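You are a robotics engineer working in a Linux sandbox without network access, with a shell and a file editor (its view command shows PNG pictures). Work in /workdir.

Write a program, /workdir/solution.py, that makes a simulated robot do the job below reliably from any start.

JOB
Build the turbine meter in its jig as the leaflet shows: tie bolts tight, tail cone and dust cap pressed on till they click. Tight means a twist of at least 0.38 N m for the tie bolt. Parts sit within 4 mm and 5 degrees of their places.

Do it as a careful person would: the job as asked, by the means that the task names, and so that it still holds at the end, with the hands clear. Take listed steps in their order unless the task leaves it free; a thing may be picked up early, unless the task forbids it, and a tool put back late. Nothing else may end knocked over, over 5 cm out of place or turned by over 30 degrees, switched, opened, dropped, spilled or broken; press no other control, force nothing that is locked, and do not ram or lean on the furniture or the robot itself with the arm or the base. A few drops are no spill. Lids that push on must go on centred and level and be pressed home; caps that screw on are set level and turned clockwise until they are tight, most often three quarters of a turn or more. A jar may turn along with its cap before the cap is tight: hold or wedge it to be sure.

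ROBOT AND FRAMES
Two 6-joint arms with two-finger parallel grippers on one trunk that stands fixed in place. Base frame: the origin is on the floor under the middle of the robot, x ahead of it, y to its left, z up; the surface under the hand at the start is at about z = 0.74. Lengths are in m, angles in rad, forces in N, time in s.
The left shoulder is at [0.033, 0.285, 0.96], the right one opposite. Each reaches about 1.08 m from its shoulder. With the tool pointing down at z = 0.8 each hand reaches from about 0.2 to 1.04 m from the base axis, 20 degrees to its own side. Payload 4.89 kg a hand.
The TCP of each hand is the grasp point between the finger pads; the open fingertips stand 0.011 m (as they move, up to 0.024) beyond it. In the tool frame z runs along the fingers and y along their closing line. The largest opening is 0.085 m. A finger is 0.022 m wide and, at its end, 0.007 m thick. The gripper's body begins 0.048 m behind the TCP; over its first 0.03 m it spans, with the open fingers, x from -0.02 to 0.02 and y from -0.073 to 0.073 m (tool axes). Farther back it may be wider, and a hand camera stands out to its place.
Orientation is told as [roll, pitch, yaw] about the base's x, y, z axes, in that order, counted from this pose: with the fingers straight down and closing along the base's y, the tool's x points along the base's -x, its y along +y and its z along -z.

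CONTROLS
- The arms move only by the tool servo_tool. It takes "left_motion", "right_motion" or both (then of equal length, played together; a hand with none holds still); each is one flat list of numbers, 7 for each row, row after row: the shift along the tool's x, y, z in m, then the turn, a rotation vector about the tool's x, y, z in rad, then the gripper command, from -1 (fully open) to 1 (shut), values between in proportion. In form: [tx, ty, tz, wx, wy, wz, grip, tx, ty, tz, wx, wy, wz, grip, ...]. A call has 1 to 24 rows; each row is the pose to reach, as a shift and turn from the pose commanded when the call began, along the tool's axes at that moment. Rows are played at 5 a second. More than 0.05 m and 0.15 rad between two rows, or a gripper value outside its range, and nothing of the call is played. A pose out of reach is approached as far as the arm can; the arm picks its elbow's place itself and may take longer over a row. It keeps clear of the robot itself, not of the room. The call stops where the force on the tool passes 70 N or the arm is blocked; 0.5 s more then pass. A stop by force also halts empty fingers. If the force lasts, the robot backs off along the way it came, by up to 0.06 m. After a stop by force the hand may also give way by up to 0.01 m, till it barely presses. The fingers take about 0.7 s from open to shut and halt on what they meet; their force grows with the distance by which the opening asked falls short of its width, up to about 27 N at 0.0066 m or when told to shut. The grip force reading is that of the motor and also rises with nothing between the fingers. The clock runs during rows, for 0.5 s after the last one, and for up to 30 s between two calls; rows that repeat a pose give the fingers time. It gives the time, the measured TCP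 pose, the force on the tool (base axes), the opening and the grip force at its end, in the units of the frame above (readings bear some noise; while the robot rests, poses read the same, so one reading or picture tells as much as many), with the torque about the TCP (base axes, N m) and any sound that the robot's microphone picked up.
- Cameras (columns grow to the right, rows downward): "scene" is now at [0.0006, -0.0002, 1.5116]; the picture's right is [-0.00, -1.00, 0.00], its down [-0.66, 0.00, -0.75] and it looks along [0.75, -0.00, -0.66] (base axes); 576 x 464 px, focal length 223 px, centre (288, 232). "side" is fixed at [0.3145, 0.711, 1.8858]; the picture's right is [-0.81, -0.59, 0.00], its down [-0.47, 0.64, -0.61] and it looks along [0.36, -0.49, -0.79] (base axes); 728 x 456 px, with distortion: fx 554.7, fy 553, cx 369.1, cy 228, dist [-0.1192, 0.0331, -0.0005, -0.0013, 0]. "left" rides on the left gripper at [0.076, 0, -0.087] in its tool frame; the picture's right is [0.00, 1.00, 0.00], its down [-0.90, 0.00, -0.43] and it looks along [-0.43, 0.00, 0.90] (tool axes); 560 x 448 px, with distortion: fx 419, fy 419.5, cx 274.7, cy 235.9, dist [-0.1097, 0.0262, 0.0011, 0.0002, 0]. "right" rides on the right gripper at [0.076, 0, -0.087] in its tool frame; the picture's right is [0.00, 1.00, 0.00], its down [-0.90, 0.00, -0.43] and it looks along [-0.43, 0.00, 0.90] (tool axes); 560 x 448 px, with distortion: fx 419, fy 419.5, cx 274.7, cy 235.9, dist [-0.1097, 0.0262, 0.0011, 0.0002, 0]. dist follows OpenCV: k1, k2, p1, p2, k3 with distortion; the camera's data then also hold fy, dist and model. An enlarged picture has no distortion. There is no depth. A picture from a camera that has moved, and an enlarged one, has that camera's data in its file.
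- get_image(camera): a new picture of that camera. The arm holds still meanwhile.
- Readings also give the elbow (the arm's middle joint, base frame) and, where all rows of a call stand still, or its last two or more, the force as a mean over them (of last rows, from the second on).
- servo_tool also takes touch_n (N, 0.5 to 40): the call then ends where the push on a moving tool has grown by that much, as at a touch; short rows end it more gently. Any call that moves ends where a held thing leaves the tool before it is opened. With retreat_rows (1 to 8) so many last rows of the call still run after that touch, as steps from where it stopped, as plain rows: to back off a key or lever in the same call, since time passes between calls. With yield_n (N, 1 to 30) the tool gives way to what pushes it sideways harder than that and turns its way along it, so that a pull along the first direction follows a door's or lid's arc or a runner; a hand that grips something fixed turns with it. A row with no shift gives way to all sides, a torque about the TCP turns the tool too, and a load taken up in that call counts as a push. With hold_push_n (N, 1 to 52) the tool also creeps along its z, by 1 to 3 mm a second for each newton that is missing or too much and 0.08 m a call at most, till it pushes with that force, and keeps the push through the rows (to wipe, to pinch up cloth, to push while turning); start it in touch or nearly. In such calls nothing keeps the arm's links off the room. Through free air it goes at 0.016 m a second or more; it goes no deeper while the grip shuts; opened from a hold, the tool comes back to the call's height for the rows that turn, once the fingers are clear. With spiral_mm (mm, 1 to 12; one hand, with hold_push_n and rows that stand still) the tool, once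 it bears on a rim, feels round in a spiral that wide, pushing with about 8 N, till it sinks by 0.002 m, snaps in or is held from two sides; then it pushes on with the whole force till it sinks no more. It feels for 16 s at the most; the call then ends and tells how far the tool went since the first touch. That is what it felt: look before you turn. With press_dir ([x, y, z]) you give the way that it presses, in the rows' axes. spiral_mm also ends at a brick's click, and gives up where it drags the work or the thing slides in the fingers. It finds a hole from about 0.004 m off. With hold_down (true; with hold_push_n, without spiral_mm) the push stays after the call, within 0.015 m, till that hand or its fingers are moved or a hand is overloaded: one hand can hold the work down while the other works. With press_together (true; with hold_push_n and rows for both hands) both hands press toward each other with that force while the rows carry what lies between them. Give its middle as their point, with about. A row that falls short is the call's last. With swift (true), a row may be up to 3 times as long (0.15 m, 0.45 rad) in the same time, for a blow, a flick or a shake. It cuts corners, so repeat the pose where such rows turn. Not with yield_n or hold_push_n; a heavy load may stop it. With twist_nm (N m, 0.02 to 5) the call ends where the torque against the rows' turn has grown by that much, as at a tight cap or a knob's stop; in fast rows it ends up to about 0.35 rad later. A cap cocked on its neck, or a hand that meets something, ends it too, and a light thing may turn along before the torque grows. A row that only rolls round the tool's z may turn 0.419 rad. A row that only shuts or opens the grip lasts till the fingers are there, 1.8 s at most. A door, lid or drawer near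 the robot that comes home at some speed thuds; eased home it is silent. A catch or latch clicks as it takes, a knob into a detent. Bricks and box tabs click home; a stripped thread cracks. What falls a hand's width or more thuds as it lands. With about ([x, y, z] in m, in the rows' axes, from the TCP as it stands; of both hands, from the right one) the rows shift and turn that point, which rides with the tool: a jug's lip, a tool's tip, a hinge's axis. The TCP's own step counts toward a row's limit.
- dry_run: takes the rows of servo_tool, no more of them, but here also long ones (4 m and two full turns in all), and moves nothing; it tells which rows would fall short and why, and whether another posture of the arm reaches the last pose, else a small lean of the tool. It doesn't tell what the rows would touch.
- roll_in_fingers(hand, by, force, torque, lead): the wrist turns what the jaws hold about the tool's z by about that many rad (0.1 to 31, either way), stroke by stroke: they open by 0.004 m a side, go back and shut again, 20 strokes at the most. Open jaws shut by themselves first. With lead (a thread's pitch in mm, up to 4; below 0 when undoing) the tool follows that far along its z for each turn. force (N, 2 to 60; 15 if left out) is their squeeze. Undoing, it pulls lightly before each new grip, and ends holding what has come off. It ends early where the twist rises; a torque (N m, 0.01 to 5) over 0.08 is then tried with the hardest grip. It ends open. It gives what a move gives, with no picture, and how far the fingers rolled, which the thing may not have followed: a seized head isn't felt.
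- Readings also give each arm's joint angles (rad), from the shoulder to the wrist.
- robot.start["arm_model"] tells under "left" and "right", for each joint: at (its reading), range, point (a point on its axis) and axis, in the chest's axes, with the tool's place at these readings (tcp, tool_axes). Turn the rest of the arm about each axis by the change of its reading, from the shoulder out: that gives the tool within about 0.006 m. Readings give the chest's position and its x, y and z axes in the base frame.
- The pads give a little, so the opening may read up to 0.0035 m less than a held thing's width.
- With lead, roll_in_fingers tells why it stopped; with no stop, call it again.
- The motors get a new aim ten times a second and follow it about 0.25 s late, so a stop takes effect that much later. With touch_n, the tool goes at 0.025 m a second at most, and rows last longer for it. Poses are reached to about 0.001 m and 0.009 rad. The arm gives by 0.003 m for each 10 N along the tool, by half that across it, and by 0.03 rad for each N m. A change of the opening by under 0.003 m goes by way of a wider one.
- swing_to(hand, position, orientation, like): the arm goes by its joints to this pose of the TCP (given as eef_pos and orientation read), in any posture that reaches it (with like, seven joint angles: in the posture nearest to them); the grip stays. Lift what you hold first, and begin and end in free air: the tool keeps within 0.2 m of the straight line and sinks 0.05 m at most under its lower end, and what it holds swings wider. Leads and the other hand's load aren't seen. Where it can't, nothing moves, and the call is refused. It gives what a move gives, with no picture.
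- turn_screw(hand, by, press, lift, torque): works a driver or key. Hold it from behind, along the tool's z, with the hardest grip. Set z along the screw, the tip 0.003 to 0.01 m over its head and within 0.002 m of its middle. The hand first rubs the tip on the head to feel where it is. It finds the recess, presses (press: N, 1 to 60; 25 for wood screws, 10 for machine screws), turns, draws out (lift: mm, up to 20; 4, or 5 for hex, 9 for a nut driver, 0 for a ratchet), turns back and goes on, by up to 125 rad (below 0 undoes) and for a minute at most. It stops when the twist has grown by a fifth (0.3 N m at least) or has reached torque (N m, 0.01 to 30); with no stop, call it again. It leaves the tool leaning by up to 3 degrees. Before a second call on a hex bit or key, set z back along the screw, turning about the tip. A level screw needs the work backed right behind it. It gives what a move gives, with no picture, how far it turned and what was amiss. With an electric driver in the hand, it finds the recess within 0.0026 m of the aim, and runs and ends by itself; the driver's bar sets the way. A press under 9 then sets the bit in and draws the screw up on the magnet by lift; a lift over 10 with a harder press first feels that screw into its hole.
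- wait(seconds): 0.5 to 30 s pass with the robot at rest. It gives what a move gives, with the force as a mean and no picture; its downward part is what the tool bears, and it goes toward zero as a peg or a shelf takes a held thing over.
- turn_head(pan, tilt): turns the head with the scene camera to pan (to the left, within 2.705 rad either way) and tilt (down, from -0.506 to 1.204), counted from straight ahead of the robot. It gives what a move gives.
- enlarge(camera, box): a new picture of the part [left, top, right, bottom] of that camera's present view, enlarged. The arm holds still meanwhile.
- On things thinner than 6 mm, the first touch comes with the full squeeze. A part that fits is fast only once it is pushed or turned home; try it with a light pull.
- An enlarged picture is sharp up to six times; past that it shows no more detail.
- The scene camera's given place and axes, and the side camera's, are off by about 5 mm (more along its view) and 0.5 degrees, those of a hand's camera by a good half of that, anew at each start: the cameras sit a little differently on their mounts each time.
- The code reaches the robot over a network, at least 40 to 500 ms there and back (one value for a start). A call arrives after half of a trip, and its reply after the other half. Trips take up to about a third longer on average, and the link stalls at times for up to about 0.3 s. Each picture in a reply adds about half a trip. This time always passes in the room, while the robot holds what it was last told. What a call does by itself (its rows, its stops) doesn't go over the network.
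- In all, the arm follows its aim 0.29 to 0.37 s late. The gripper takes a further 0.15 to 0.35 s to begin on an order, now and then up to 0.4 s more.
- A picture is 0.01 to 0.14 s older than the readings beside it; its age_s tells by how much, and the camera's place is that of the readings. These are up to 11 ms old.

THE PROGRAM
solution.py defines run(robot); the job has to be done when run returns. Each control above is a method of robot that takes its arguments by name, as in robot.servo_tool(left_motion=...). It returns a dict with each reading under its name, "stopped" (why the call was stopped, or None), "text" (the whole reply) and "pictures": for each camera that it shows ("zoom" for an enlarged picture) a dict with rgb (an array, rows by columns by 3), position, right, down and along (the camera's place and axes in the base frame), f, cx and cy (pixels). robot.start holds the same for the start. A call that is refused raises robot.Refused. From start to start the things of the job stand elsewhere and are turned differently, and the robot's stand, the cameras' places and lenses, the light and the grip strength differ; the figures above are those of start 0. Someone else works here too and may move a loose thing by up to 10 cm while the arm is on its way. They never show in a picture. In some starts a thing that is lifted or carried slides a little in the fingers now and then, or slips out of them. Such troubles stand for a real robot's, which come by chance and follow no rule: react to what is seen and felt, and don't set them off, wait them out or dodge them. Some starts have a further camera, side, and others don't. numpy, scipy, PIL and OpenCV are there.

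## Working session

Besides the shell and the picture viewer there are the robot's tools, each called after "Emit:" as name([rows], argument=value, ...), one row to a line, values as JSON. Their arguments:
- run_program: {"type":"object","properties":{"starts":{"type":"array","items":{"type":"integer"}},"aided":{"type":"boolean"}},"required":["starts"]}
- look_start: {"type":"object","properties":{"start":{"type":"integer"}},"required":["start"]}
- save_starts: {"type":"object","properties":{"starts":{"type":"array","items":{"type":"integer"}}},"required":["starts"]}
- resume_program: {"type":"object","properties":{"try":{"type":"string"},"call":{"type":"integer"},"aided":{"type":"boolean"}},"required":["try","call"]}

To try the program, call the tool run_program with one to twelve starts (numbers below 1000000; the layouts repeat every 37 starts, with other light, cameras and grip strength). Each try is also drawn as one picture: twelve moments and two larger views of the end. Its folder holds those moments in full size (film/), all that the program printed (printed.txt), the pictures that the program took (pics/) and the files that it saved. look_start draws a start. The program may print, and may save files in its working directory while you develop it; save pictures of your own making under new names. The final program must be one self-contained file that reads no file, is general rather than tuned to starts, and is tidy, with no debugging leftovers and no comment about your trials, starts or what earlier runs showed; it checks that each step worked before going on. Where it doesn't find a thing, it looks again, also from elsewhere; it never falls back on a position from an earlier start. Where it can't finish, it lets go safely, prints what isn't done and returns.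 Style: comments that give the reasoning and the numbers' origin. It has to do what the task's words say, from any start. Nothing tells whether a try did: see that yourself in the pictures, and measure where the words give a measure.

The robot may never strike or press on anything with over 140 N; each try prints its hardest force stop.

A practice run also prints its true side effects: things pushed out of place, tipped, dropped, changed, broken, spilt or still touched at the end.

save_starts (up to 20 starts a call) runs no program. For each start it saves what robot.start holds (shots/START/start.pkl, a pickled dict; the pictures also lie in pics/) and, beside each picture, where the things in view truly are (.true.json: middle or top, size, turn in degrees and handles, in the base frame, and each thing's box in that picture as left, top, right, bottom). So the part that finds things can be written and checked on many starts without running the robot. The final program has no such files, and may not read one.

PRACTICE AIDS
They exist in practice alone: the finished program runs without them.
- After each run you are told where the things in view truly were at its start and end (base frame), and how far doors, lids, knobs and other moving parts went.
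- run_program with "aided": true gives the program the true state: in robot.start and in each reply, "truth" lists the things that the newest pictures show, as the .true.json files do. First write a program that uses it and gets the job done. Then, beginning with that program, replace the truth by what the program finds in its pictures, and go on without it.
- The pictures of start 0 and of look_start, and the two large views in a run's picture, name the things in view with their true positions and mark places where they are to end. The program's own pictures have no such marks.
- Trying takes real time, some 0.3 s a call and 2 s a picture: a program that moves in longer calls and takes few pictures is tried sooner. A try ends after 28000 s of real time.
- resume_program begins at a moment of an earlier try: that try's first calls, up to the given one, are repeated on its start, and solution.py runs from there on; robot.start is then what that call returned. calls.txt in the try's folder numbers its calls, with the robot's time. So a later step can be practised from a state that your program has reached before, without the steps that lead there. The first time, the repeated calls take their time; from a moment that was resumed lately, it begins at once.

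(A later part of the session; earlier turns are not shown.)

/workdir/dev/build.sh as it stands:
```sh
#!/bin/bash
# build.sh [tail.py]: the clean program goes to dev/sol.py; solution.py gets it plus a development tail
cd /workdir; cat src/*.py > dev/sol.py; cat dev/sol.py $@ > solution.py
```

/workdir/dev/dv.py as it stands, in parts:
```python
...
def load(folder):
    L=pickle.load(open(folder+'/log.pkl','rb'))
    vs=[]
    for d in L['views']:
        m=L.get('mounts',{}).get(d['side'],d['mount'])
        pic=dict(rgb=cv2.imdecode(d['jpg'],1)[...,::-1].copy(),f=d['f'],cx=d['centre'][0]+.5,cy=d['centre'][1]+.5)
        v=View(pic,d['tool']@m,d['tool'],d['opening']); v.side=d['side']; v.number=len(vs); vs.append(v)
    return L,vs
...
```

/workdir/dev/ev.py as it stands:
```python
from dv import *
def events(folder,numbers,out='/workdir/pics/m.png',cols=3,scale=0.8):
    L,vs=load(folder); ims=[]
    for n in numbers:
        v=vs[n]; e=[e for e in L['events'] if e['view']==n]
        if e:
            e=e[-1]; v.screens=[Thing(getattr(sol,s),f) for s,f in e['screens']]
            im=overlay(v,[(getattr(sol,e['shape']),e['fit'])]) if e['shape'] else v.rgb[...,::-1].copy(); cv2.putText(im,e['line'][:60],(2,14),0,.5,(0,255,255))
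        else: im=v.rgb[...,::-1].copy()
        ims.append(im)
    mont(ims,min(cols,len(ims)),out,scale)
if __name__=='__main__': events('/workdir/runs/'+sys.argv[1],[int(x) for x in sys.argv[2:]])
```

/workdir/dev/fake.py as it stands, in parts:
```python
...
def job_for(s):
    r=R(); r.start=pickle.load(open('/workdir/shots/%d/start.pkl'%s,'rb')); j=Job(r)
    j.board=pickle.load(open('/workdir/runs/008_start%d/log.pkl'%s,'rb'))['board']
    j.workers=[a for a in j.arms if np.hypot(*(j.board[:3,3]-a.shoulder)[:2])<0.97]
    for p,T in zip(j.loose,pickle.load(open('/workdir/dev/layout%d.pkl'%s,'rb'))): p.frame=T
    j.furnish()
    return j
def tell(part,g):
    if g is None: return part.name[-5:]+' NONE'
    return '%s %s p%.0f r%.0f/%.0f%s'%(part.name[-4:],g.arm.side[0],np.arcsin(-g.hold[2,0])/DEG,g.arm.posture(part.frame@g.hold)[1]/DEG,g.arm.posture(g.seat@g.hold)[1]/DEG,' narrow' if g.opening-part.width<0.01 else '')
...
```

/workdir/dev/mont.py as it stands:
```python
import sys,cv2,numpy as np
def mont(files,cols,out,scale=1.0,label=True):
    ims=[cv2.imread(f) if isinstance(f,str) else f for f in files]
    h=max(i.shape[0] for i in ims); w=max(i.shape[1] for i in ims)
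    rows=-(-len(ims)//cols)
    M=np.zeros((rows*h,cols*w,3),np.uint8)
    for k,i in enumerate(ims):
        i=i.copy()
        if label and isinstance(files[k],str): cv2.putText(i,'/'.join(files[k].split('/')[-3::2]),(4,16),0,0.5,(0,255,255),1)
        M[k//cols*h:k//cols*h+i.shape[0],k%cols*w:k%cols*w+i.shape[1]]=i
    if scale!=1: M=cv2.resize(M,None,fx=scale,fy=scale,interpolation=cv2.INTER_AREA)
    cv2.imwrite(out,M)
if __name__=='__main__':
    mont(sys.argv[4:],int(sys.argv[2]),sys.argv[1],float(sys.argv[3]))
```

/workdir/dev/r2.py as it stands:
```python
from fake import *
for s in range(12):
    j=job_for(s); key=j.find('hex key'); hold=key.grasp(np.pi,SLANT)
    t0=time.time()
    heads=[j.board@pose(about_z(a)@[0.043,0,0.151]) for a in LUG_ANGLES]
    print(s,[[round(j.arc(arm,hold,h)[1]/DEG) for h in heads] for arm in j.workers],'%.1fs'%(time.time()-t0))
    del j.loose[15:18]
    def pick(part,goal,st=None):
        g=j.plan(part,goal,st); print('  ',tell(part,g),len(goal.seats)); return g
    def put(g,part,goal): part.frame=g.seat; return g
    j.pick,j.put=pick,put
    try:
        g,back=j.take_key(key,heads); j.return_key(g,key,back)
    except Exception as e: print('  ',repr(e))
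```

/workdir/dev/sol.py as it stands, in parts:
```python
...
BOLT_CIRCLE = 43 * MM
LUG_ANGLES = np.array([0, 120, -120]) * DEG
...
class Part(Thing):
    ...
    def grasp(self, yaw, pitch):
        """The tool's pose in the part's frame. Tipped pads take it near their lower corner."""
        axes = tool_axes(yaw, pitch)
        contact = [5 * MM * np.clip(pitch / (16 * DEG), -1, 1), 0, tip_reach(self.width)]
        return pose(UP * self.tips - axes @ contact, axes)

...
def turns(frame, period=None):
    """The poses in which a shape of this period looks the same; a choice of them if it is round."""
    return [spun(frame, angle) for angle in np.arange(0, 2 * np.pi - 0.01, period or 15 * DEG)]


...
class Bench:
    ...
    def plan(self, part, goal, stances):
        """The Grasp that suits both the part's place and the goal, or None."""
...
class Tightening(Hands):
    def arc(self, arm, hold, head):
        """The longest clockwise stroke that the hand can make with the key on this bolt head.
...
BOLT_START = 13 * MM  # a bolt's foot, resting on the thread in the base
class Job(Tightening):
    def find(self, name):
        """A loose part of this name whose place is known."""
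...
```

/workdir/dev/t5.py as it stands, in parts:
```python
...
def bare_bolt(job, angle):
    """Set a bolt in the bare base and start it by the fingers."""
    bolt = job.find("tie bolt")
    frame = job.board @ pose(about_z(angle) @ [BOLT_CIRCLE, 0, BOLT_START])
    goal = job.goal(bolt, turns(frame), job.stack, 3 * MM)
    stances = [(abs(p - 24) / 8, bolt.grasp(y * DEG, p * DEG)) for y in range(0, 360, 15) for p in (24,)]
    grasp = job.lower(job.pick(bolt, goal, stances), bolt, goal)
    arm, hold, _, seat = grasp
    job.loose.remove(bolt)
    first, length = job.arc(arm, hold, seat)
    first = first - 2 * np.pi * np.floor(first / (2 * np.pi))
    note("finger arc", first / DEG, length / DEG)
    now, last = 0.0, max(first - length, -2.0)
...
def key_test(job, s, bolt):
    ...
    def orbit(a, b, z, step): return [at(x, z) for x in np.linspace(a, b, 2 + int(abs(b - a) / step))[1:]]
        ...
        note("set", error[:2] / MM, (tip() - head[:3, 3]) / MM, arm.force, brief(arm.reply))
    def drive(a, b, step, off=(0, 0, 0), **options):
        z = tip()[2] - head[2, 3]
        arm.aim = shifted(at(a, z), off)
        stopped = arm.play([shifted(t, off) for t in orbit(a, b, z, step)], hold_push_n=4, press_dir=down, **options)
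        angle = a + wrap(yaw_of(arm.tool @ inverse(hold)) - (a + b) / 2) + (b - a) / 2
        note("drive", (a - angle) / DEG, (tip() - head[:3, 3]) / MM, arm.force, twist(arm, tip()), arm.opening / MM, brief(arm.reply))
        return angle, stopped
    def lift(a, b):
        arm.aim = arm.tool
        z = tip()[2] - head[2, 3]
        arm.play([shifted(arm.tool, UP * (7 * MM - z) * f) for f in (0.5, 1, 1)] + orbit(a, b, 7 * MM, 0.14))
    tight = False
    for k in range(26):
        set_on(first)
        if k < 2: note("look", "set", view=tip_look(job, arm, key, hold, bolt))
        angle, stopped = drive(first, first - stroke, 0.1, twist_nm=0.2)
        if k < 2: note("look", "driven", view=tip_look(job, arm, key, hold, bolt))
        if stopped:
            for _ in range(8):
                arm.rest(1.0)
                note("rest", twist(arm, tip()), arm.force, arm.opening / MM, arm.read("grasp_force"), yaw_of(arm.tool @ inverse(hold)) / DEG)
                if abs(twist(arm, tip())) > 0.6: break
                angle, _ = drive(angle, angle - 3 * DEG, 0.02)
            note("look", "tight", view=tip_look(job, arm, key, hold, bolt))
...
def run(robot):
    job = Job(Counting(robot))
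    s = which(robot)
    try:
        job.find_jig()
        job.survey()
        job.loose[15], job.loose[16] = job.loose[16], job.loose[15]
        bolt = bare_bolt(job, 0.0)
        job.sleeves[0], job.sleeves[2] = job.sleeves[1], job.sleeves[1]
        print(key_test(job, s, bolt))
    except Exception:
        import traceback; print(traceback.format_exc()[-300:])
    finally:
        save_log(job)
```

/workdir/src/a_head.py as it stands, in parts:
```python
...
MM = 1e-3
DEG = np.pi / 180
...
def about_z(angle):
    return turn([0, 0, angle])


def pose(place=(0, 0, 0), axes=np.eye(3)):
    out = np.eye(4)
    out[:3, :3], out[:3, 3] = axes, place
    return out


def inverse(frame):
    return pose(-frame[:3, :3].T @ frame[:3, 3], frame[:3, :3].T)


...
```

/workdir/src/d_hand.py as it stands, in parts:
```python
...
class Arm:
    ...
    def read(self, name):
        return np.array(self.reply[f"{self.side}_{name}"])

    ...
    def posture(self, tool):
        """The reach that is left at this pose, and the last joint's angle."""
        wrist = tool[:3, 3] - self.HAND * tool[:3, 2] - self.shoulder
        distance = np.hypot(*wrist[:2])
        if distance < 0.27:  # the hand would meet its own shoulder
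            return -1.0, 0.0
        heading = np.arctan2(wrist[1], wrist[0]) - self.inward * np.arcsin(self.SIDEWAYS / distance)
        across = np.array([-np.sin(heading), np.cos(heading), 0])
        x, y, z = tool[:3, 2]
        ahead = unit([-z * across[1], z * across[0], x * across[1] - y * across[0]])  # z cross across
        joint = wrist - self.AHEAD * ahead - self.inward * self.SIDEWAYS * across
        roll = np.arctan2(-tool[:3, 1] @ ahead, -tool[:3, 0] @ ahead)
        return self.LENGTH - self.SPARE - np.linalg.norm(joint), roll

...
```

```bash
cd /workdir; python3 - <<'E'
s=open('src/d_hand.py').read()
s=s.replace('''        return self.LENGTH - self.SPARE - np.linalg.norm(joint), roll''','''        return min(self.LENGTH - self.SPARE - np.linalg.norm(joint), (distance - 0.27) / 4), roll''')
open('src/d_hand.py','w').write(s)
s=open('dev/t5.py').read()
s=s.replace('''        job.loose[15], job.loose[16] = job.loose[16], job.loose[15]
        bolt = bare_bolt(job, 0.0)
        job.sleeves[0], job.sleeves[2] = job.sleeves[1], job.sleeves[1]
''','''        bolt = bare_bolt(job, 0.0)
        for angle in LUG_ANGLES[1:]:  # the other two are only got out of the way
            bare_bolt(job, angle)
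''')
s=s.replace('''    bolt = job.find("tie bolt")
''','''    bolt = job.find("tie bolt")
    if angle == 0: job.loose[15:18] = job.loose[15:18]
''').replace('''    if angle == 0: job.loose[15:18] = job.loose[15:18]
''','')
open('dev/t5.py','w').write(s)
E
dev/build.sh dev/log.py dev/t5.py; cd dev; export OMP_NUM_THREADS=1 OPENBLAS_NUM_THREADS=1; sed -i 's/range(12)/(3,)/' r2.py; python3 r2.py
cat > r4.py <<'E'
from fake import *
for s in (0,1,3,10):
    j=job_for(s); out=[]
    for angle in LUG_ANGLES:
        bolt=j.find('tie bolt'); frame = j.board @ pose(about_z(angle) @ [BOLT_CIRCLE, 0, BOLT_START])
        goal = j.goal(bolt, turns(frame), j.stack, 3 * MM)
        stances = [(0, bolt.grasp(y * DEG, p * DEG)) for y in range(0, 360, 15) for p in (24,)]
        g=j.plan(bolt,goal,stances); j.loose.remove(bolt)
        out.append((tell(bolt,g),np.round(np.array(j.arc(g.arm,g.hold,g.seat))/DEG))); bolt.frame=g.seat; j.stack.append(bolt)
    print(s,out)
E
python3 r4.py
```

```text
3 [[300, 300, 295]] 0.7s
    key r p55 r-55/-37 19
    key r p30 r-138/-138 1
    key r p55 r-37/-55 1
0 [('bolt r p24 r-1/-2', array([-245.,  210.])), ('bolt r p24 r3/-6', array([-225.,  245.])), ('bolt r p24 r7/-1', array([-205.,  295.]))]
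1 [('bolt r p24 r-4/-4', array([-275.,  145.])), ('bolt r p24 r-1/7', array([-270.,  180.])), ('bolt r p24 r2/-3', array([-245.,  210.]))]
3 [('bolt r p24 r8/-4', array([-205.,  305.])), ('bolt r p24 r-3/6', array([-215.,  300.])), ('bolt r p24 r3/-3', array([-205.,  305.]))]
10 [('bolt r p24 r3/1', array([-240.,  230.])), ('bolt r p24 r7/-3', array([-210.,  280.])), ('bolt r p24 r-5/3', array([-210.,  305.]))]
```

```bash
cd /workdir; python3 - <<'E'
s=open('dev/t5.py').read()
s=s.replace('''    def drive(a, b, step, off=(0, 0, 0), **options):
''','''    def drive(a, b, step, off=(0, 0, 0), **options):
        if abs(a - b) > 22.5 * step:
            angle, stopped = drive(a, (a + b) / 2, step, off, **options)
            if stopped: return angle, stopped
            a = (a + b) / 2
''')
s=s.replace('orbit(a, b, 7 * MM, 0.14)','orbit(a, b, 7 * MM, 0.13)').replace('first - stroke, 0.1, twist_nm','first - stroke, 0.12, twist_nm')
open('dev/t5.py','w').write(s)
E
dev/build.sh dev/log.py dev/t5.py
```

```text
(no output)
```

Emit:
run_program(starts=[0,1,3,10])

```text
start 0: the program ran to its end; ended at 446 s after 174 calls; force stops 0; side effects: none; picture: runs/014_start0/film.png
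truly, at the start (base frame, m): green gasket middle [0.705, 0.155, 0.759], turned -90.0 degrees; green gasket middle [0.705, 0.073, 0.759], turned -90.0 degrees; green gasket middle [0.787, 0.155, 0.759], turned -90.0 degrees; green gasket middle [0.787, 0.073, 0.759], turned -90.0 degrees; inlet spool middle [0.7, 0.297, 0.768], turned 18.0 degrees; flow straightener middle [0.909, 0.137, 0.763], turned 146.0 degrees; shaft carrier middle [0.743, 0.388, 0.772], turned -89.0 degrees; ball bearing middle [0.649, 0.23, 0.748], turned -86.0 degrees; ball bearing middle [0.798, -0.136, 0.752], turned 86.0 degrees; rotor middle [0.946, -0.182, 0.755], turned -176.0 degrees; clear housing middle [0.725, -0.229, 0.778], turned -117.0 degrees; pick-up collar middle [0.687, -0.4, 0.755], turned -162.0 degrees; outlet flange middle [0.947, 0.293, 0.766], turned 29.0 degrees; tail cone middle [0.753, -0.45, 0.749], turned -80.0 degrees; tie bolt middle [0.835, -0.28, 0.817], turned -90.0 degrees; tie bolt middle [0.835, -0.325, 0.817], turned -90.0 degrees
truly, at the end (base frame, m): green gasket middle [0.705, 0.155, 0.759], turned -90.0 degrees; green gasket middle [0.705, 0.073, 0.759], turned -90.0 degrees; green gasket middle [0.787, 0.155, 0.759], turned -90.0 degrees; green gasket middle [0.787, 0.073, 0.759], turned -90.0 degrees; inlet spool middle [0.7, 0.297, 0.768], turned 18.0 degrees; flow straightener middle [0.909, 0.137, 0.763], turned 146.0 degrees; shaft carrier middle [0.743, 0.388, 0.772], turned -89.0 degrees; ball bearing middle [0.648, 0.23, 0.748], turned -86.0 degrees; ball bearing middle [0.798, -0.136, 0.752], turned 86.0 degrees; rotor middle [0.946, -0.182, 0.755], turned -176.0 degrees; clear housing middle [0.725, -0.229, 0.778], turned -117.0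 degrees; pick-up collar middle [0.687, -0.4, 0.755], turned -162.0 degrees; outlet flange middle [0.947, 0.293, 0.766], turned 29.0 degrees; tail cone middle [0.753, -0.45, 0.749], turned -80.0 degrees; tie bolt middle [0.829, -0.045, 0.829], turned 130.0 degrees; tie bolt middle [0.776, -0.006, 0.816], turned -40.0 degrees
not seated: hex key

    grasp = self.pick(key, back, [(0, hold)])
  File "solution.py", line 1272, in pick
    grasp = self.approach(part, goal, stances)
  File "solution.py", line 1264, in approach
    raise Trouble(f"the {part.name} is not where it was seen")
<run_path>.Trouble: the hex key is not where it was seen

start 1: the program ran to its end; ended at 345 s after 133 calls; force stops 0; side effects: none; picture: runs/014_start1/film.png
truly, at the start (base frame, m): green gasket middle [0.755, 0.205, 0.759], turned -90.0 degrees; green gasket middle [0.755, 0.123, 0.759], turned -90.0 degrees; green gasket middle [0.837, 0.205, 0.759], turned -90.0 degrees; green gasket middle [0.837, 0.123, 0.759], turned -90.0 degrees; inlet spool middle [0.759, 0.338, 0.768], turned -109.0 degrees; flow straightener middle [0.903, -0.178, 0.763], turned -177.0 degrees; shaft carrier middle [0.846, 0.409, 0.772], turned 84.0 degrees; ball bearing middle [0.767, -0.047, 0.752], turned 65.0 degrees; ball bearing middle [0.966, -0.029, 0.752], turned -56.0 degrees; rotor middle [0.763, 0.026, 0.755], turned 3.0 degrees; clear housing middle [0.752, -0.171, 0.778], turned -102.0 degrees; pick-up collar middle [0.821, -0.303, 0.755], turned 152.0 degrees; outlet flange middle [0.956, 0.152, 0.766], turned -111.0 degrees; tail cone middle [0.812, -0.214, 0.757], turned 135.0 degrees; tie bolt middle [0.885, -0.23, 0.817], turned -90.0 degrees; tie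 bolt middle [0.885, -0.275, 0.817], turned -90.0 degrees
truly, at the end (base frame, m): green gasket middle [0.755, 0.205, 0.759], turned -90.0 degrees; green gasket middle [0.755, 0.123, 0.759], turned -90.0 degrees; green gasket middle [0.837, 0.205, 0.759], turned -90.0 degrees; green gasket middle [0.837, 0.123, 0.759], turned -90.0 degrees; inlet spool middle [0.759, 0.338, 0.768], turned -109.0 degrees; flow straightener middle [0.903, -0.178, 0.763], turned -177.0 degrees; shaft carrier middle [0.846, 0.409, 0.772], turned 84.0 degrees; ball bearing middle [0.767, -0.047, 0.752], turned 65.0 degrees; ball bearing middle [0.966, -0.029, 0.752], turned -56.0 degrees; rotor middle [0.763, 0.026, 0.755], turned 3.0 degrees; clear housing middle [0.752, -0.171, 0.778], turned -102.0 degrees; pick-up collar middle [0.821, -0.303, 0.755], turned 152.0 degrees; outlet flange middle [0.956, 0.152, 0.766], turned -111.0 degrees; tail cone middle [0.812, -0.214, 0.757], turned 135.0 degrees; tie bolt middle [0.879, 0.005, 0.829], turned -75.0 degrees; tie bolt middle [0.789, 0.113, 0.76], turned -165.0 degrees
^^^^^^^^^^^^^^^^^^^^
  File "solution.py", line 1078, in cross
    raise Trouble(f"the {arm.side} arm was stopped on its way: {stopped}")
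<run_path>.Trouble: the right arm was stopped on its way: stopped in row 7 (right hand): the held thing left the tool; the commanded pose is now the measured one

start 3: the program ran to its end; ended at 380 s after 125 calls; force stops 0; side effects: tm key is still touched; picture: runs/014_start3/film.png
truly, at the start (base frame, m): green gasket middle [0.679, -0.318, 0.759], turned -135.0 degrees; green gasket middle [0.621, -0.376, 0.759], turned -135.0 degrees; green gasket middle [0.737, -0.376, 0.759], turned -135.0 degrees; green gasket middle [0.679, -0.434, 0.759], turned -135.0 degrees; inlet spool middle [0.726, -0.221, 0.768], turned 46.0 degrees; flow straightener middle [0.782, -0.479, 0.763], turned 136.0 degrees; shaft carrier middle [0.818, -0.275, 0.78], turned -19.0 degrees; ball bearing middle [0.424, -0.511, 0.752], turned 68.0 degrees; ball bearing middle [0.362, -0.545, 0.744], turned -64.0 degrees; rotor middle [0.548, -0.457, 0.755], turned 81.0 degrees; clear housing middle [0.285, -0.83, 0.77], turned 70.0 degrees; pick-up collar middle [0.274, -0.667, 0.755], turned 118.0 degrees; outlet flange middle [0.881, -0.353, 0.766], turned 130.0 degrees; tail cone middle [0.578, -0.693, 0.757], turned 1.0 degrees; tie bolt middle [0.463, -0.718, 0.817], turned -135.0 degrees; tie bolt middle [0.432, -0.749, 0.817], turned -135.0 degrees
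truly, at the end (base frame, m): green gasket middle [0.679, -0.318, 0.759], turned -135.0 degrees; green gasket middle [0.621, -0.376, 0.759], turned -135.0 degrees; green gasket middle [0.737, -0.376, 0.759], turned -135.0 degrees; green gasket middle [0.679, -0.434, 0.759], turned -135.0 degrees; inlet spool middle [0.726, -0.221, 0.768], turned 46.0 degrees; flow straightener middle [0.782, -0.479, 0.763], turned 136.0 degrees; shaft carrier middle [0.818, -0.275, 0.78], turned -19.0 degrees; ball bearing middle [0.424, -0.511, 0.752], turned 68.0 degrees; ball bearing middle [0.362, -0.545, 0.744], turned -64.0 degrees; rotor middle [0.548, -0.457, 0.755], turned 81.0 degrees; clear housing middle [0.285, -0.83, 0.77], turned 70.0 degrees; pick-up collar middle [0.273, -0.667, 0.755], turned 119.0 degrees; outlet flange middle [0.881, -0.353, 0.766], turned 130.0 degrees; tail cone middle [0.578, -0.693, 0.757], turned 1.0 degrees; tie bolt middle [0.624, -0.546, 0.829], turned 25.0 degrees; tie bolt middle [0.605, -0.474, 0.826], turned 55.0 degrees
  grasp = self.lower(grasp, part, goal)
  File "solution.py", line 1358, in lower
    grasp = self.bring(grasp, part, goal)
  File "solution.py", line 1341, in bring
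    raise Awkward(f"the {part.name} has slid too far in the fingers")
<run_path>.Awkward: the hex key has slid too far in the fingers

start 10: the program ran to its end; ended at 188 s after 71 calls; force stops 0; side effects: none; picture: runs/014_start10/film.png
truly, at the start (base frame, m): green gasket middle [0.705, 0.105, 0.759], turned -90.0 degrees; green gasket middle [0.705, 0.023, 0.759], turned -90.0 degrees; green gasket middle [0.787, 0.105, 0.759], turned -90.0 degrees; green gasket middle [0.787, 0.023, 0.759], turned -90.0 degrees; inlet spool middle [0.786, 0.249, 0.768], turned 111.0 degrees; flow straightener middle [0.69, 0.219, 0.763], turned 88.0 degrees; shaft carrier middle [0.901, -0.047, 0.78], turned 42.0 degrees; ball bearing middle [0.625, -0.164, 0.744], turned -160.0 degrees; ball bearing middle [0.799, -0.274, 0.752], turned -75.0 degrees; rotor middle [0.723, -0.265, 0.755], turned -101.0 degrees; clear housing middle [0.806, -0.479, 0.774], turned 2.0 degrees; pick-up collar middle [0.711, -0.43, 0.755], turned -54.0 degrees; outlet flange middle [0.963, 0.223, 0.765], turned -168.0 degrees; tail cone middle [0.841, -0.182, 0.757], turned -36.0 degrees; tie bolt middle [0.835, -0.33, 0.817], turned -90.0 degrees; tie bolt middle [0.835, -0.375, 0.817], turned -90.0 degrees
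truly, at the end (base frame, m): green gasket middle [0.705, 0.105, 0.759], turned -90.0 degrees; green gasket middle [0.705, 0.023, 0.759], turned -90.0 degrees; green gasket middle [0.787, 0.105, 0.759], turned -90.0 degrees; green gasket middle [0.787, 0.023, 0.759], turned -90.0 degrees; inlet spool middle [0.786, 0.249, 0.768], turned 111.0 degrees; flow straightener middle [0.69, 0.219, 0.763], turned 88.0 degrees; shaft carrier middle [0.901, -0.047, 0.78], turned 42.0 degrees; ball bearing middle [0.625, -0.164, 0.744], turned -160.0 degrees; ball bearing middle [0.799, -0.274, 0.752], turned -75.0 degrees; rotor middle [0.723, -0.265, 0.755], turned -101.0 degrees; clear housing middle [0.806, -0.479, 0.774], turned 2.0 degrees; pick-up collar middle [0.711, -0.43, 0.755], turned -54.0 degrees; outlet flange middle [0.964, 0.223, 0.765], turned -168.0 degrees; tail cone middle [0.841, -0.182, 0.757], turned -36.0 degrees; tie bolt middle [0.829, -0.095, 0.829], turned 99.0 degrees; tie bolt middle [0.835, -0.375, 0.817], turned -90.0 degrees
 line 1600, in bare_bolt
    grasp = job.lower(job.pick(bolt, goal, stances), bolt, goal)
                      ~~~~~~~~^^^^^^^^^^^^^^^^^^^^^
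  File "solution.py", line 1292, in pick
    raise Trouble(f"the fingers didn't get the {part.name}")
<run_path>.Trouble: the fingers didn't get the tie bolt
```

```bash
cd /workdir; for s in 0 3; do echo == $s; grep -v -e survey -e ' aim ' -e ' down ' runs/014_start$s/notes.txt | tail -22 | cut -c1-210; done; for s in 1 10; do echo == $s; tail -9 runs/014_start$s/notes.txt | cut -c1-210; done
```

```text
== 0
  280 finger arc 150.00 285.00
  285 finger (-22.0 -36.7 7.7 l0.0 y-100) [-0.90 0.30 0.40] 
  307 finger (-20.8 -36.7 -13.6 l0.3 y-100) [-0.40 -0.20 0.30] 
  329 finger (-20.5 -37.5 -36.1 l0.5 y-100) [-0.30 -0.20 0.00] 
  334 check tie bolt 0.07 [-0.06 0.02 -0.00] 0.21 [-21.44 -35.53 -36.06] 0.00 #26
  334 plan hex key right 20.80 [0.08 -1.23] (893.4 -381.6 777.6 l35.0 y-90) (817.6 -325.0 828.7 l55.0 y-0)
  339 locate hex key 0.74 (893.6 -301.0 761.1 l89.5 y180) 0.00 90.49 0.00 #27
  346 grip 7.40 [0.30 0.20 1.20] 26.90
  355 hold hex key 0.80 [-1.05 0.41 13.12] [0.06 -2.56 0.55] #28
  359 hold hex key 0.71 [0.26 -0.06 -1.80] [0.05 1.79 -0.06] #29
  371 lowered [-0.24 0.26 49.86] [0.60 0.60 1.70] stopped in row 9 (right hand): the force on the tool changed by as much as was asked
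  374 hold hex key 0.73 [0.35 -0.05 -2.32] [0.04 1.21 0.05] #30
  386 lowered [-0.11 -0.40 51.16] [0.10 0.60 0.20] stopped in row 9 (right hand): the force on the tool changed by as much as was asked
  403 spiral 49.42 [1.50 0.90 7.80] the right tool went since the first touch: [-0.0021, -0.0008, -0.0019]
  406 hold hex key 0.45 [-10.38 0.79 22.85] [-0.13 -7.13 0.26] #31
  411 hold hex key 0.43 [4.58 -0.12 -0.80] [-0.07 -1.27 -0.07] #32
  416 hold hex key 0.40 [-0.04 -0.06 0.11] [-0.04 -0.48 -0.12] #33
  436 lowered [-0.48 -0.19 -2.31] [-0.50 -0.40 -0.60] 
  440 check hex key 0.01 [4.18 0.40 0.14] 0.68 [55.66 -279.64 0.00] -0.15 #34
  440 NOT SEATED
  440 plan hex key right 20.80 [0.10 -1.74] (840.4 -316.9 834.1 l30.0 y-92) (834.5 -317.2 834.1 l30.0 y-90)
  446 locate hex key 0.54 (833.8 -325.3 747.7 l0.1 y85) 0.00 0.06 0.00 #35
== 3
  193 lowered [-1.27 -0.50 -1.69] [1.20 -0.50 0.50] 
  193 finger arc 150.00 305.00
  198 finger (-22.4 36.6 8.5 l0.4 y-70) [-1.30 2.00 0.40] 
  222 finger (-20.5 38.1 7.2 l0.3 y-70) [2.40 4.10 4.80] 
  247 finger (-22.7 36.6 6.6 l0.4 y-69) [0.70 -0.90 1.70] 
  252 check tie bolt 0.93 [-1.92 -1.06 -0.40] 0.26 [-22.12 35.27 6.58] -0.00 #18
  252 plan tie bolt right 27.00 [0.03 0.05] (397.2 -776.7 902.9 l24.0 y-60) (548.0 -524.5 915.9 l24.0 y-30)
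  258 locate tie bolt 0.81 (399.6 -781.4 747.7 l0.0 y-45) 0.00 0.00 0.00 #19
  266 grip 12.70 [0.20 0.60 0.00] 23.70
  273 hold tie bolt 0.98 [-1.19 -0.62 1.82] [0.03 0.04 -0.37] #20
  279 lowered [-0.36 -0.35 -0.36] [0.10 -1.40 2.20] 
  279 finger arc 155.00 305.00
  285 finger (-21.6 -38.1 12.5 l0.2 y-85) [-2.90 -2.30 2.20] 
  310 finger (-22.0 -37.5 10.9 l0.1 y-84) [-3.00 0.20 4.10] 
  336 finger (-22.0 -37.9 10.4 l0.1 y-85) [-0.60 -0.50 0.40] 
  341 check tie bolt 0.95 [-2.27 -0.82 -0.96] 0.03 [-22.40 -38.75 10.44] -0.00 #21
  341 plan hex key right 20.80 [0.08 -0.96] (433.5 -831.2 777.6 l35.0 y-135) (431.7 -732.5 828.6 l55.0 y-90)
  347 locate hex key 0.72 (489.8 -773.7 760.8 l89.8 y135) 0.00 90.21 0.00 #22
  356 grip 7.70 [0.10 0.90 0.80] 23.70
  364 hold hex key 0.73 [-0.87 -0.03 9.61] [0.37 -22.25 0.42] #23
  372 hold hex key 0.69 [0.27 0.01 -0.43] [0.05 8.38 0.45] #24
  379 hold hex key 0.75 [1.03 0.11 -6.93] [0.01 10.61 0.34] #25
== 1
  274 finger arc 115.00 210.00
  278 finger (-23.7 -37.2 9.8 l0.4 y-80) [0.10 -0.60 3.40] 
  300 finger (-21.1 -36.8 -8.6 l0.4 y-80) [0.50 0.20 0.70] 
  321 finger (-21.0 -36.1 -25.0 l0.5 y-80) [0.20 0.40 0.20] 
  326 check tie bolt 0.07 [1.03 -0.37 -0.03] 0.28 [-20.25 -37.33 -24.99] -0.00 #27
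  326 plan hex key right 20.80 [0.03 -1.32] (943.4 -331.6 777.9 l35.0 y-90) (867.5 -275.0 828.9 l55.0 y-0)
  332 locate hex key 0.61 (943.6 -251.2 761.1 l89.7 y-180) 0.00 90.27 0.00 #28
  338 down [0.55 -0.39 0.45] None
  340 grip 7.80 [0.20 -0.10 0.30] 33.90
== 10
  126 finger (43.3 -0.3 13.0 l0.3 y-90) [3.40 -1.60 3.40] 
  148 finger (43.7 0.6 11.7 l0.1 y-90) [-1.90 0.10 2.30] 
  170 finger (43.1 -0.3 10.3 l0.3 y-90) [-1.30 0.10 2.10] 
  174 check tie bolt 0.94 [0.82 -1.10 -0.63] 0.10 [43.82 -0.67 10.32] 0.00 #19
  174 plan tie bolt right 27.00 [0.10 0.12] (829.5 -375.1 903.4 l24.0 y-0) (758.3 -59.2 916.4 l24.0 y15)
  180 locate tie bolt 0.83 (835.0 -375.3 748.1 l0.0 y-0) 0.00 0.00 0.00 #20
  185 down [0.43 -0.11 2.02] None
  185 grip 26.80 [0.30 -0.50 -0.50] 0.00
  187 locate tie bolt 0.80 (834.7 -375.0 748.1 l0.0 y-0) 0.00 0.00 0.00 #21
```

```bash
cd /workdir/dev; export OMP_NUM_THREADS=1 OPENBLAS_NUM_THREADS=1; python3 - <<'E'
from ev import *
events('/workdir/runs/014_start0',[27,28,29,31,34,35],'/workdir/pics/a.png')
events('/workdir/runs/014_start3',[23,24,25],'/workdir/pics/b.png')
mont([cv2.imread('/workdir/pics/a.png')],1,'/workdir/pics/a.png')
a,b=cv2.imread('/workdir/pics/a.png'),cv2.imread('/workdir/pics/b.png'); cv2.imwrite('/workdir/pics/m.png',np.vstack([a,b]))
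E
cd ..; for s in 0 1; do grep -e 'tie bolt' -e finger -e lowered -e aim runs/014_start$s/notes.txt | cut -c1-150 | grep -v -e locate -e plan| head -21; done
```

```text
  115 hold tie bolt 0.97 [-1.73 -0.42 2.29] [0.02 0.40 -0.21] #18
  120 aim [-0.43 0.31 0.36]
  122 lowered [0.68 0.28 -0.02] [2.50 0.30 2.10] 
  122 finger arc 110.00 205.00
  127 finger (43.6 -0.9 12.3 l0.2 y-80) [4.00 -1.60 3.60] 
  148 finger (44.0 1.3 10.4 l0.3 y-80) [2.00 2.50 2.80] 
  169 finger (43.2 0.7 9.1 l0.1 y-80) [3.00 1.40 3.80] 
  174 check tie bolt 0.96 [1.23 -2.85 -0.97] 0.95 [44.26 -3.06 9.05] -0.00 #19
  192 hold tie bolt 0.97 [-0.61 0.68 1.63] [-0.03 0.75 0.34] #21
  198 aim [-0.00 0.57 0.40]
  200 lowered [0.31 -0.06 -2.28] [0.90 -0.50 -0.80] 
  200 finger arc 135.00 240.00
  205 finger (-21.4 36.9 -1.2 l0.5 y-90) [1.00 0.70 2.70] 
  226 finger (-21.1 36.9 -2.4 l0.3 y-90) [0.30 0.20 3.20] 
  248 finger (-20.9 36.9 -21.9 l0.3 y-90) [-0.10 0.20 -0.20] 
  252 check tie bolt 0.24 [-1.65 0.02 0.47] 0.83 [-22.95 37.51 -21.90] -0.00 #22
  270 hold tie bolt 0.92 [-5.10 -0.08 2.60] [0.04 0.28 -0.38] #24
  272 hold tie bolt 0.89 [0.01 0.01 -0.26] [-0.00 0.51 0.02] #25
  278 aim [-0.61 0.94 -0.24]
  280 lowered [-0.35 0.97 3.37] [0.90 0.10 1.20] stopped in row 5 (right hand): the force on the tool changed by as much as was asked
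  280 finger arc 150.00 285.00
  120 hold tie bolt 0.86 [-1.71 1.15 2.40] [-0.07 0.35 0.82] #18
  124 aim [-0.44 -0.15 -1.03]
  126 lowered [0.77 0.03 -1.02] [0.40 1.10 1.70] 
  126 finger arc 85.00 145.00
  129 finger (45.3 -0.7 11.8 l0.3 y-45) [3.90 -1.70 4.90] 
  147 finger (45.1 1.0 11.2 l0.5 y-45) [1.10 -0.80 3.30] 
  165 finger (43.8 0.3 10.3 l0.1 y-45) [2.70 -1.10 2.90] 
  169 check tie bolt 0.90 [2.77 -1.96 -2.05] 0.95 [45.32 -1.46 10.34] -0.00 #19
  188 hold tie bolt 0.95 [-3.77 0.18 1.11] [-0.01 2.60 0.09] #21
  190 hold tie bolt 0.89 [-0.02 -0.08 0.31] [0.01 0.32 -0.07] #22
  196 aim [0.21 -0.43 -0.15]
  198 lowered [0.37 -0.17 2.19] [-0.70 -0.50 0.90] stopped in row 6 (right hand): the force on the tool changed by as much as was asked
  198 finger arc 90.00 180.00
  203 finger (-21.2 36.7 14.5 l0.5 y-60) [0.10 1.30 3.70] 
  223 finger (-21.9 37.8 5.4 l0.2 y-60) [0.30 0.30 0.60] 
  242 finger (-22.0 39.1 -6.1 l0.5 y-60) [0.40 -0.30 0.10] 
  247 check tie bolt 0.06 [-1.35 -0.61 0.00] 0.68 [-25.02 40.52 -6.14] -0.01 #23
  266 hold tie bolt 0.87 [-3.45 0.75 5.72] [-0.05 0.30 0.51] #25
  268 hold tie bolt 0.88 [0.26 0.02 0.56] [-0.00 0.37 0.04] #26
  272 aim [-0.29 0.19 0.43]
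  274 lowered [-1.59 0.19 -2.57] [0.10 -0.30 -0.50] 
```

View /workdir/pics/m.png

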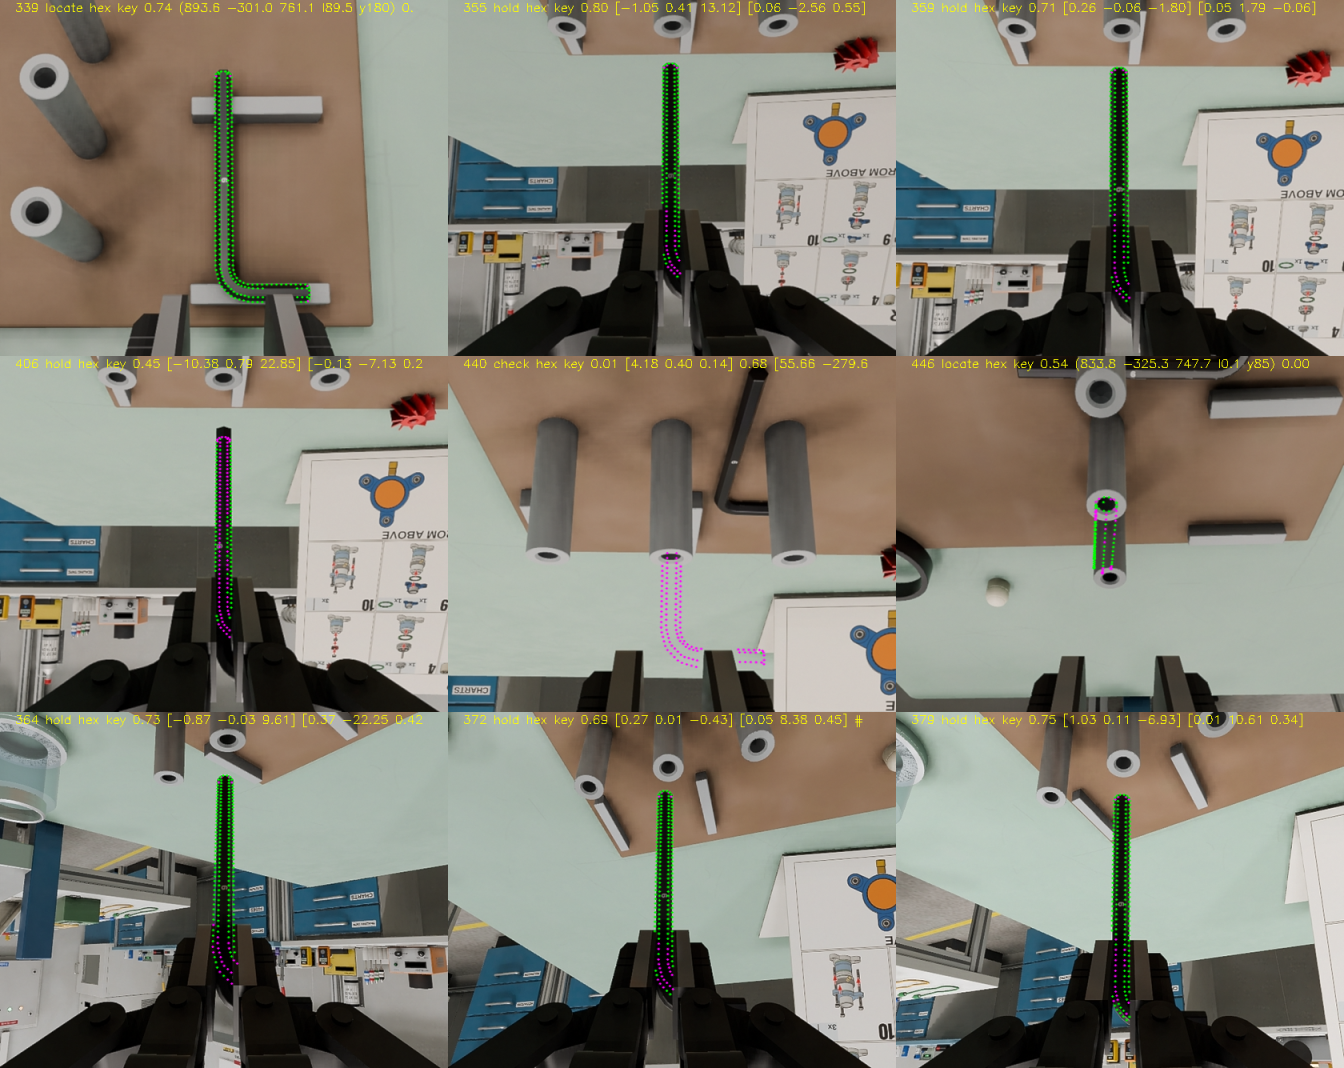

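```bash
cd /workdir/dev; export OMP_NUM_THREADS=1 OPENBLAS_NUM_THREADS=1; python3 - <<'E'
from dv import *
L,vs=load('/workdir/runs/014_start0'); L1,v1=load('/workdir/runs/014_start1')
ims=[vs[k].rgb[...,::-1].copy() for k in (21,22,26)]+[v1[k].rgb[...,::-1].copy() for k in (22,23,27)]
mont(ims,3,'/workdir/pics/m.png',0.8)
for name,LL,t0,t1 in (('s0',L,345,440),('s1',L1,338,346)):
    print(name,[(round(m['clock']),round(m['opening']*1e3,1)) for m in LL['moves'] if t0<m['clock']<t1 and m['side']=='right'])
for LL,t0,t1 in ((L,197,206),(L,277,286),(L1,195,204),(L1,271,279)):
    for m in LL['moves']:
        if t0<m['clock']<t1: print(round(m['clock']),(inverse(LL['board'])@m['tool'])[:3,3]*1e3,m['force'],[l[:150] for l in m['text'].split('\n') if 'heard' in l or 'stopped' in l])
E
```

```text
s0 [(345, 21.0), (346, 7.4), (349, 7.4), (354, 7.4), (355, 7.4), (359, 7.4), (364, 7.4), (366, 7.4), (367, 7.4), (368, 7.4), (371, 7.4), (373, 7.4), (374, 7.4), (380, 7.4), (381, 7.4), (382, 7.4), (383, 7.4), (386, 7.4), (403, 6.8), (405, 6.8), (406, 6.8), (411, 6.8), (416, 6.8), (422, 6.8), (423, 6.8), (425, 6.8), (426, 6.8), (431, 6.8), (436, 6.8), (437, 6.8), (438, 15.0)]
s1 [(338, 20.7), (340, 7.8), (342, 7.8), (344, 0.0)]
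198 [-31.53  34.7  174.63] [ 1.3 -0.4 -1.5] []
200 [-31.53  34.   167.93] [ 0.9 -0.5 -0.8] []
205 [-22.55  46.62 156.03] [1.  0.7 2.7] []
278 [-34.13 -39.7  172.03] [ 0.2  0.7 -0.4] []
280 [-34.03 -39.7  171.63] [0.9 0.1 1.2] ["stopped in row 5 (right hand): the force on the tool changed by as much as was asked; the commanded pose now lies on the row's line, as far along as t"]
285 [-20.05 -24.38 162.93] [-0.9  0.3  0.4] []
196 [-36.23  27.81 172.31] [-0.6  0.5 -0.8] []
198 [-36.33  27.91 170.61] [-0.7 -0.5  0.9] ["stopped in row 6 (right hand): the force on the tool changed by as much as was asked; the commanded pose now lies on the row's line, as far along as t"]
203 [-30.87  51.22 169.91] [0.1 1.3 3.7] []
272 [-34.93 -39.69 178.01] [-1.1 -0.5 -0.5] []
274 [-36.23 -39.69 171.01] [ 0.1 -0.3 -0.5] []
278 [-26.26 -23.28 170.31] [ 0.1 -0.6  3.4] []
```

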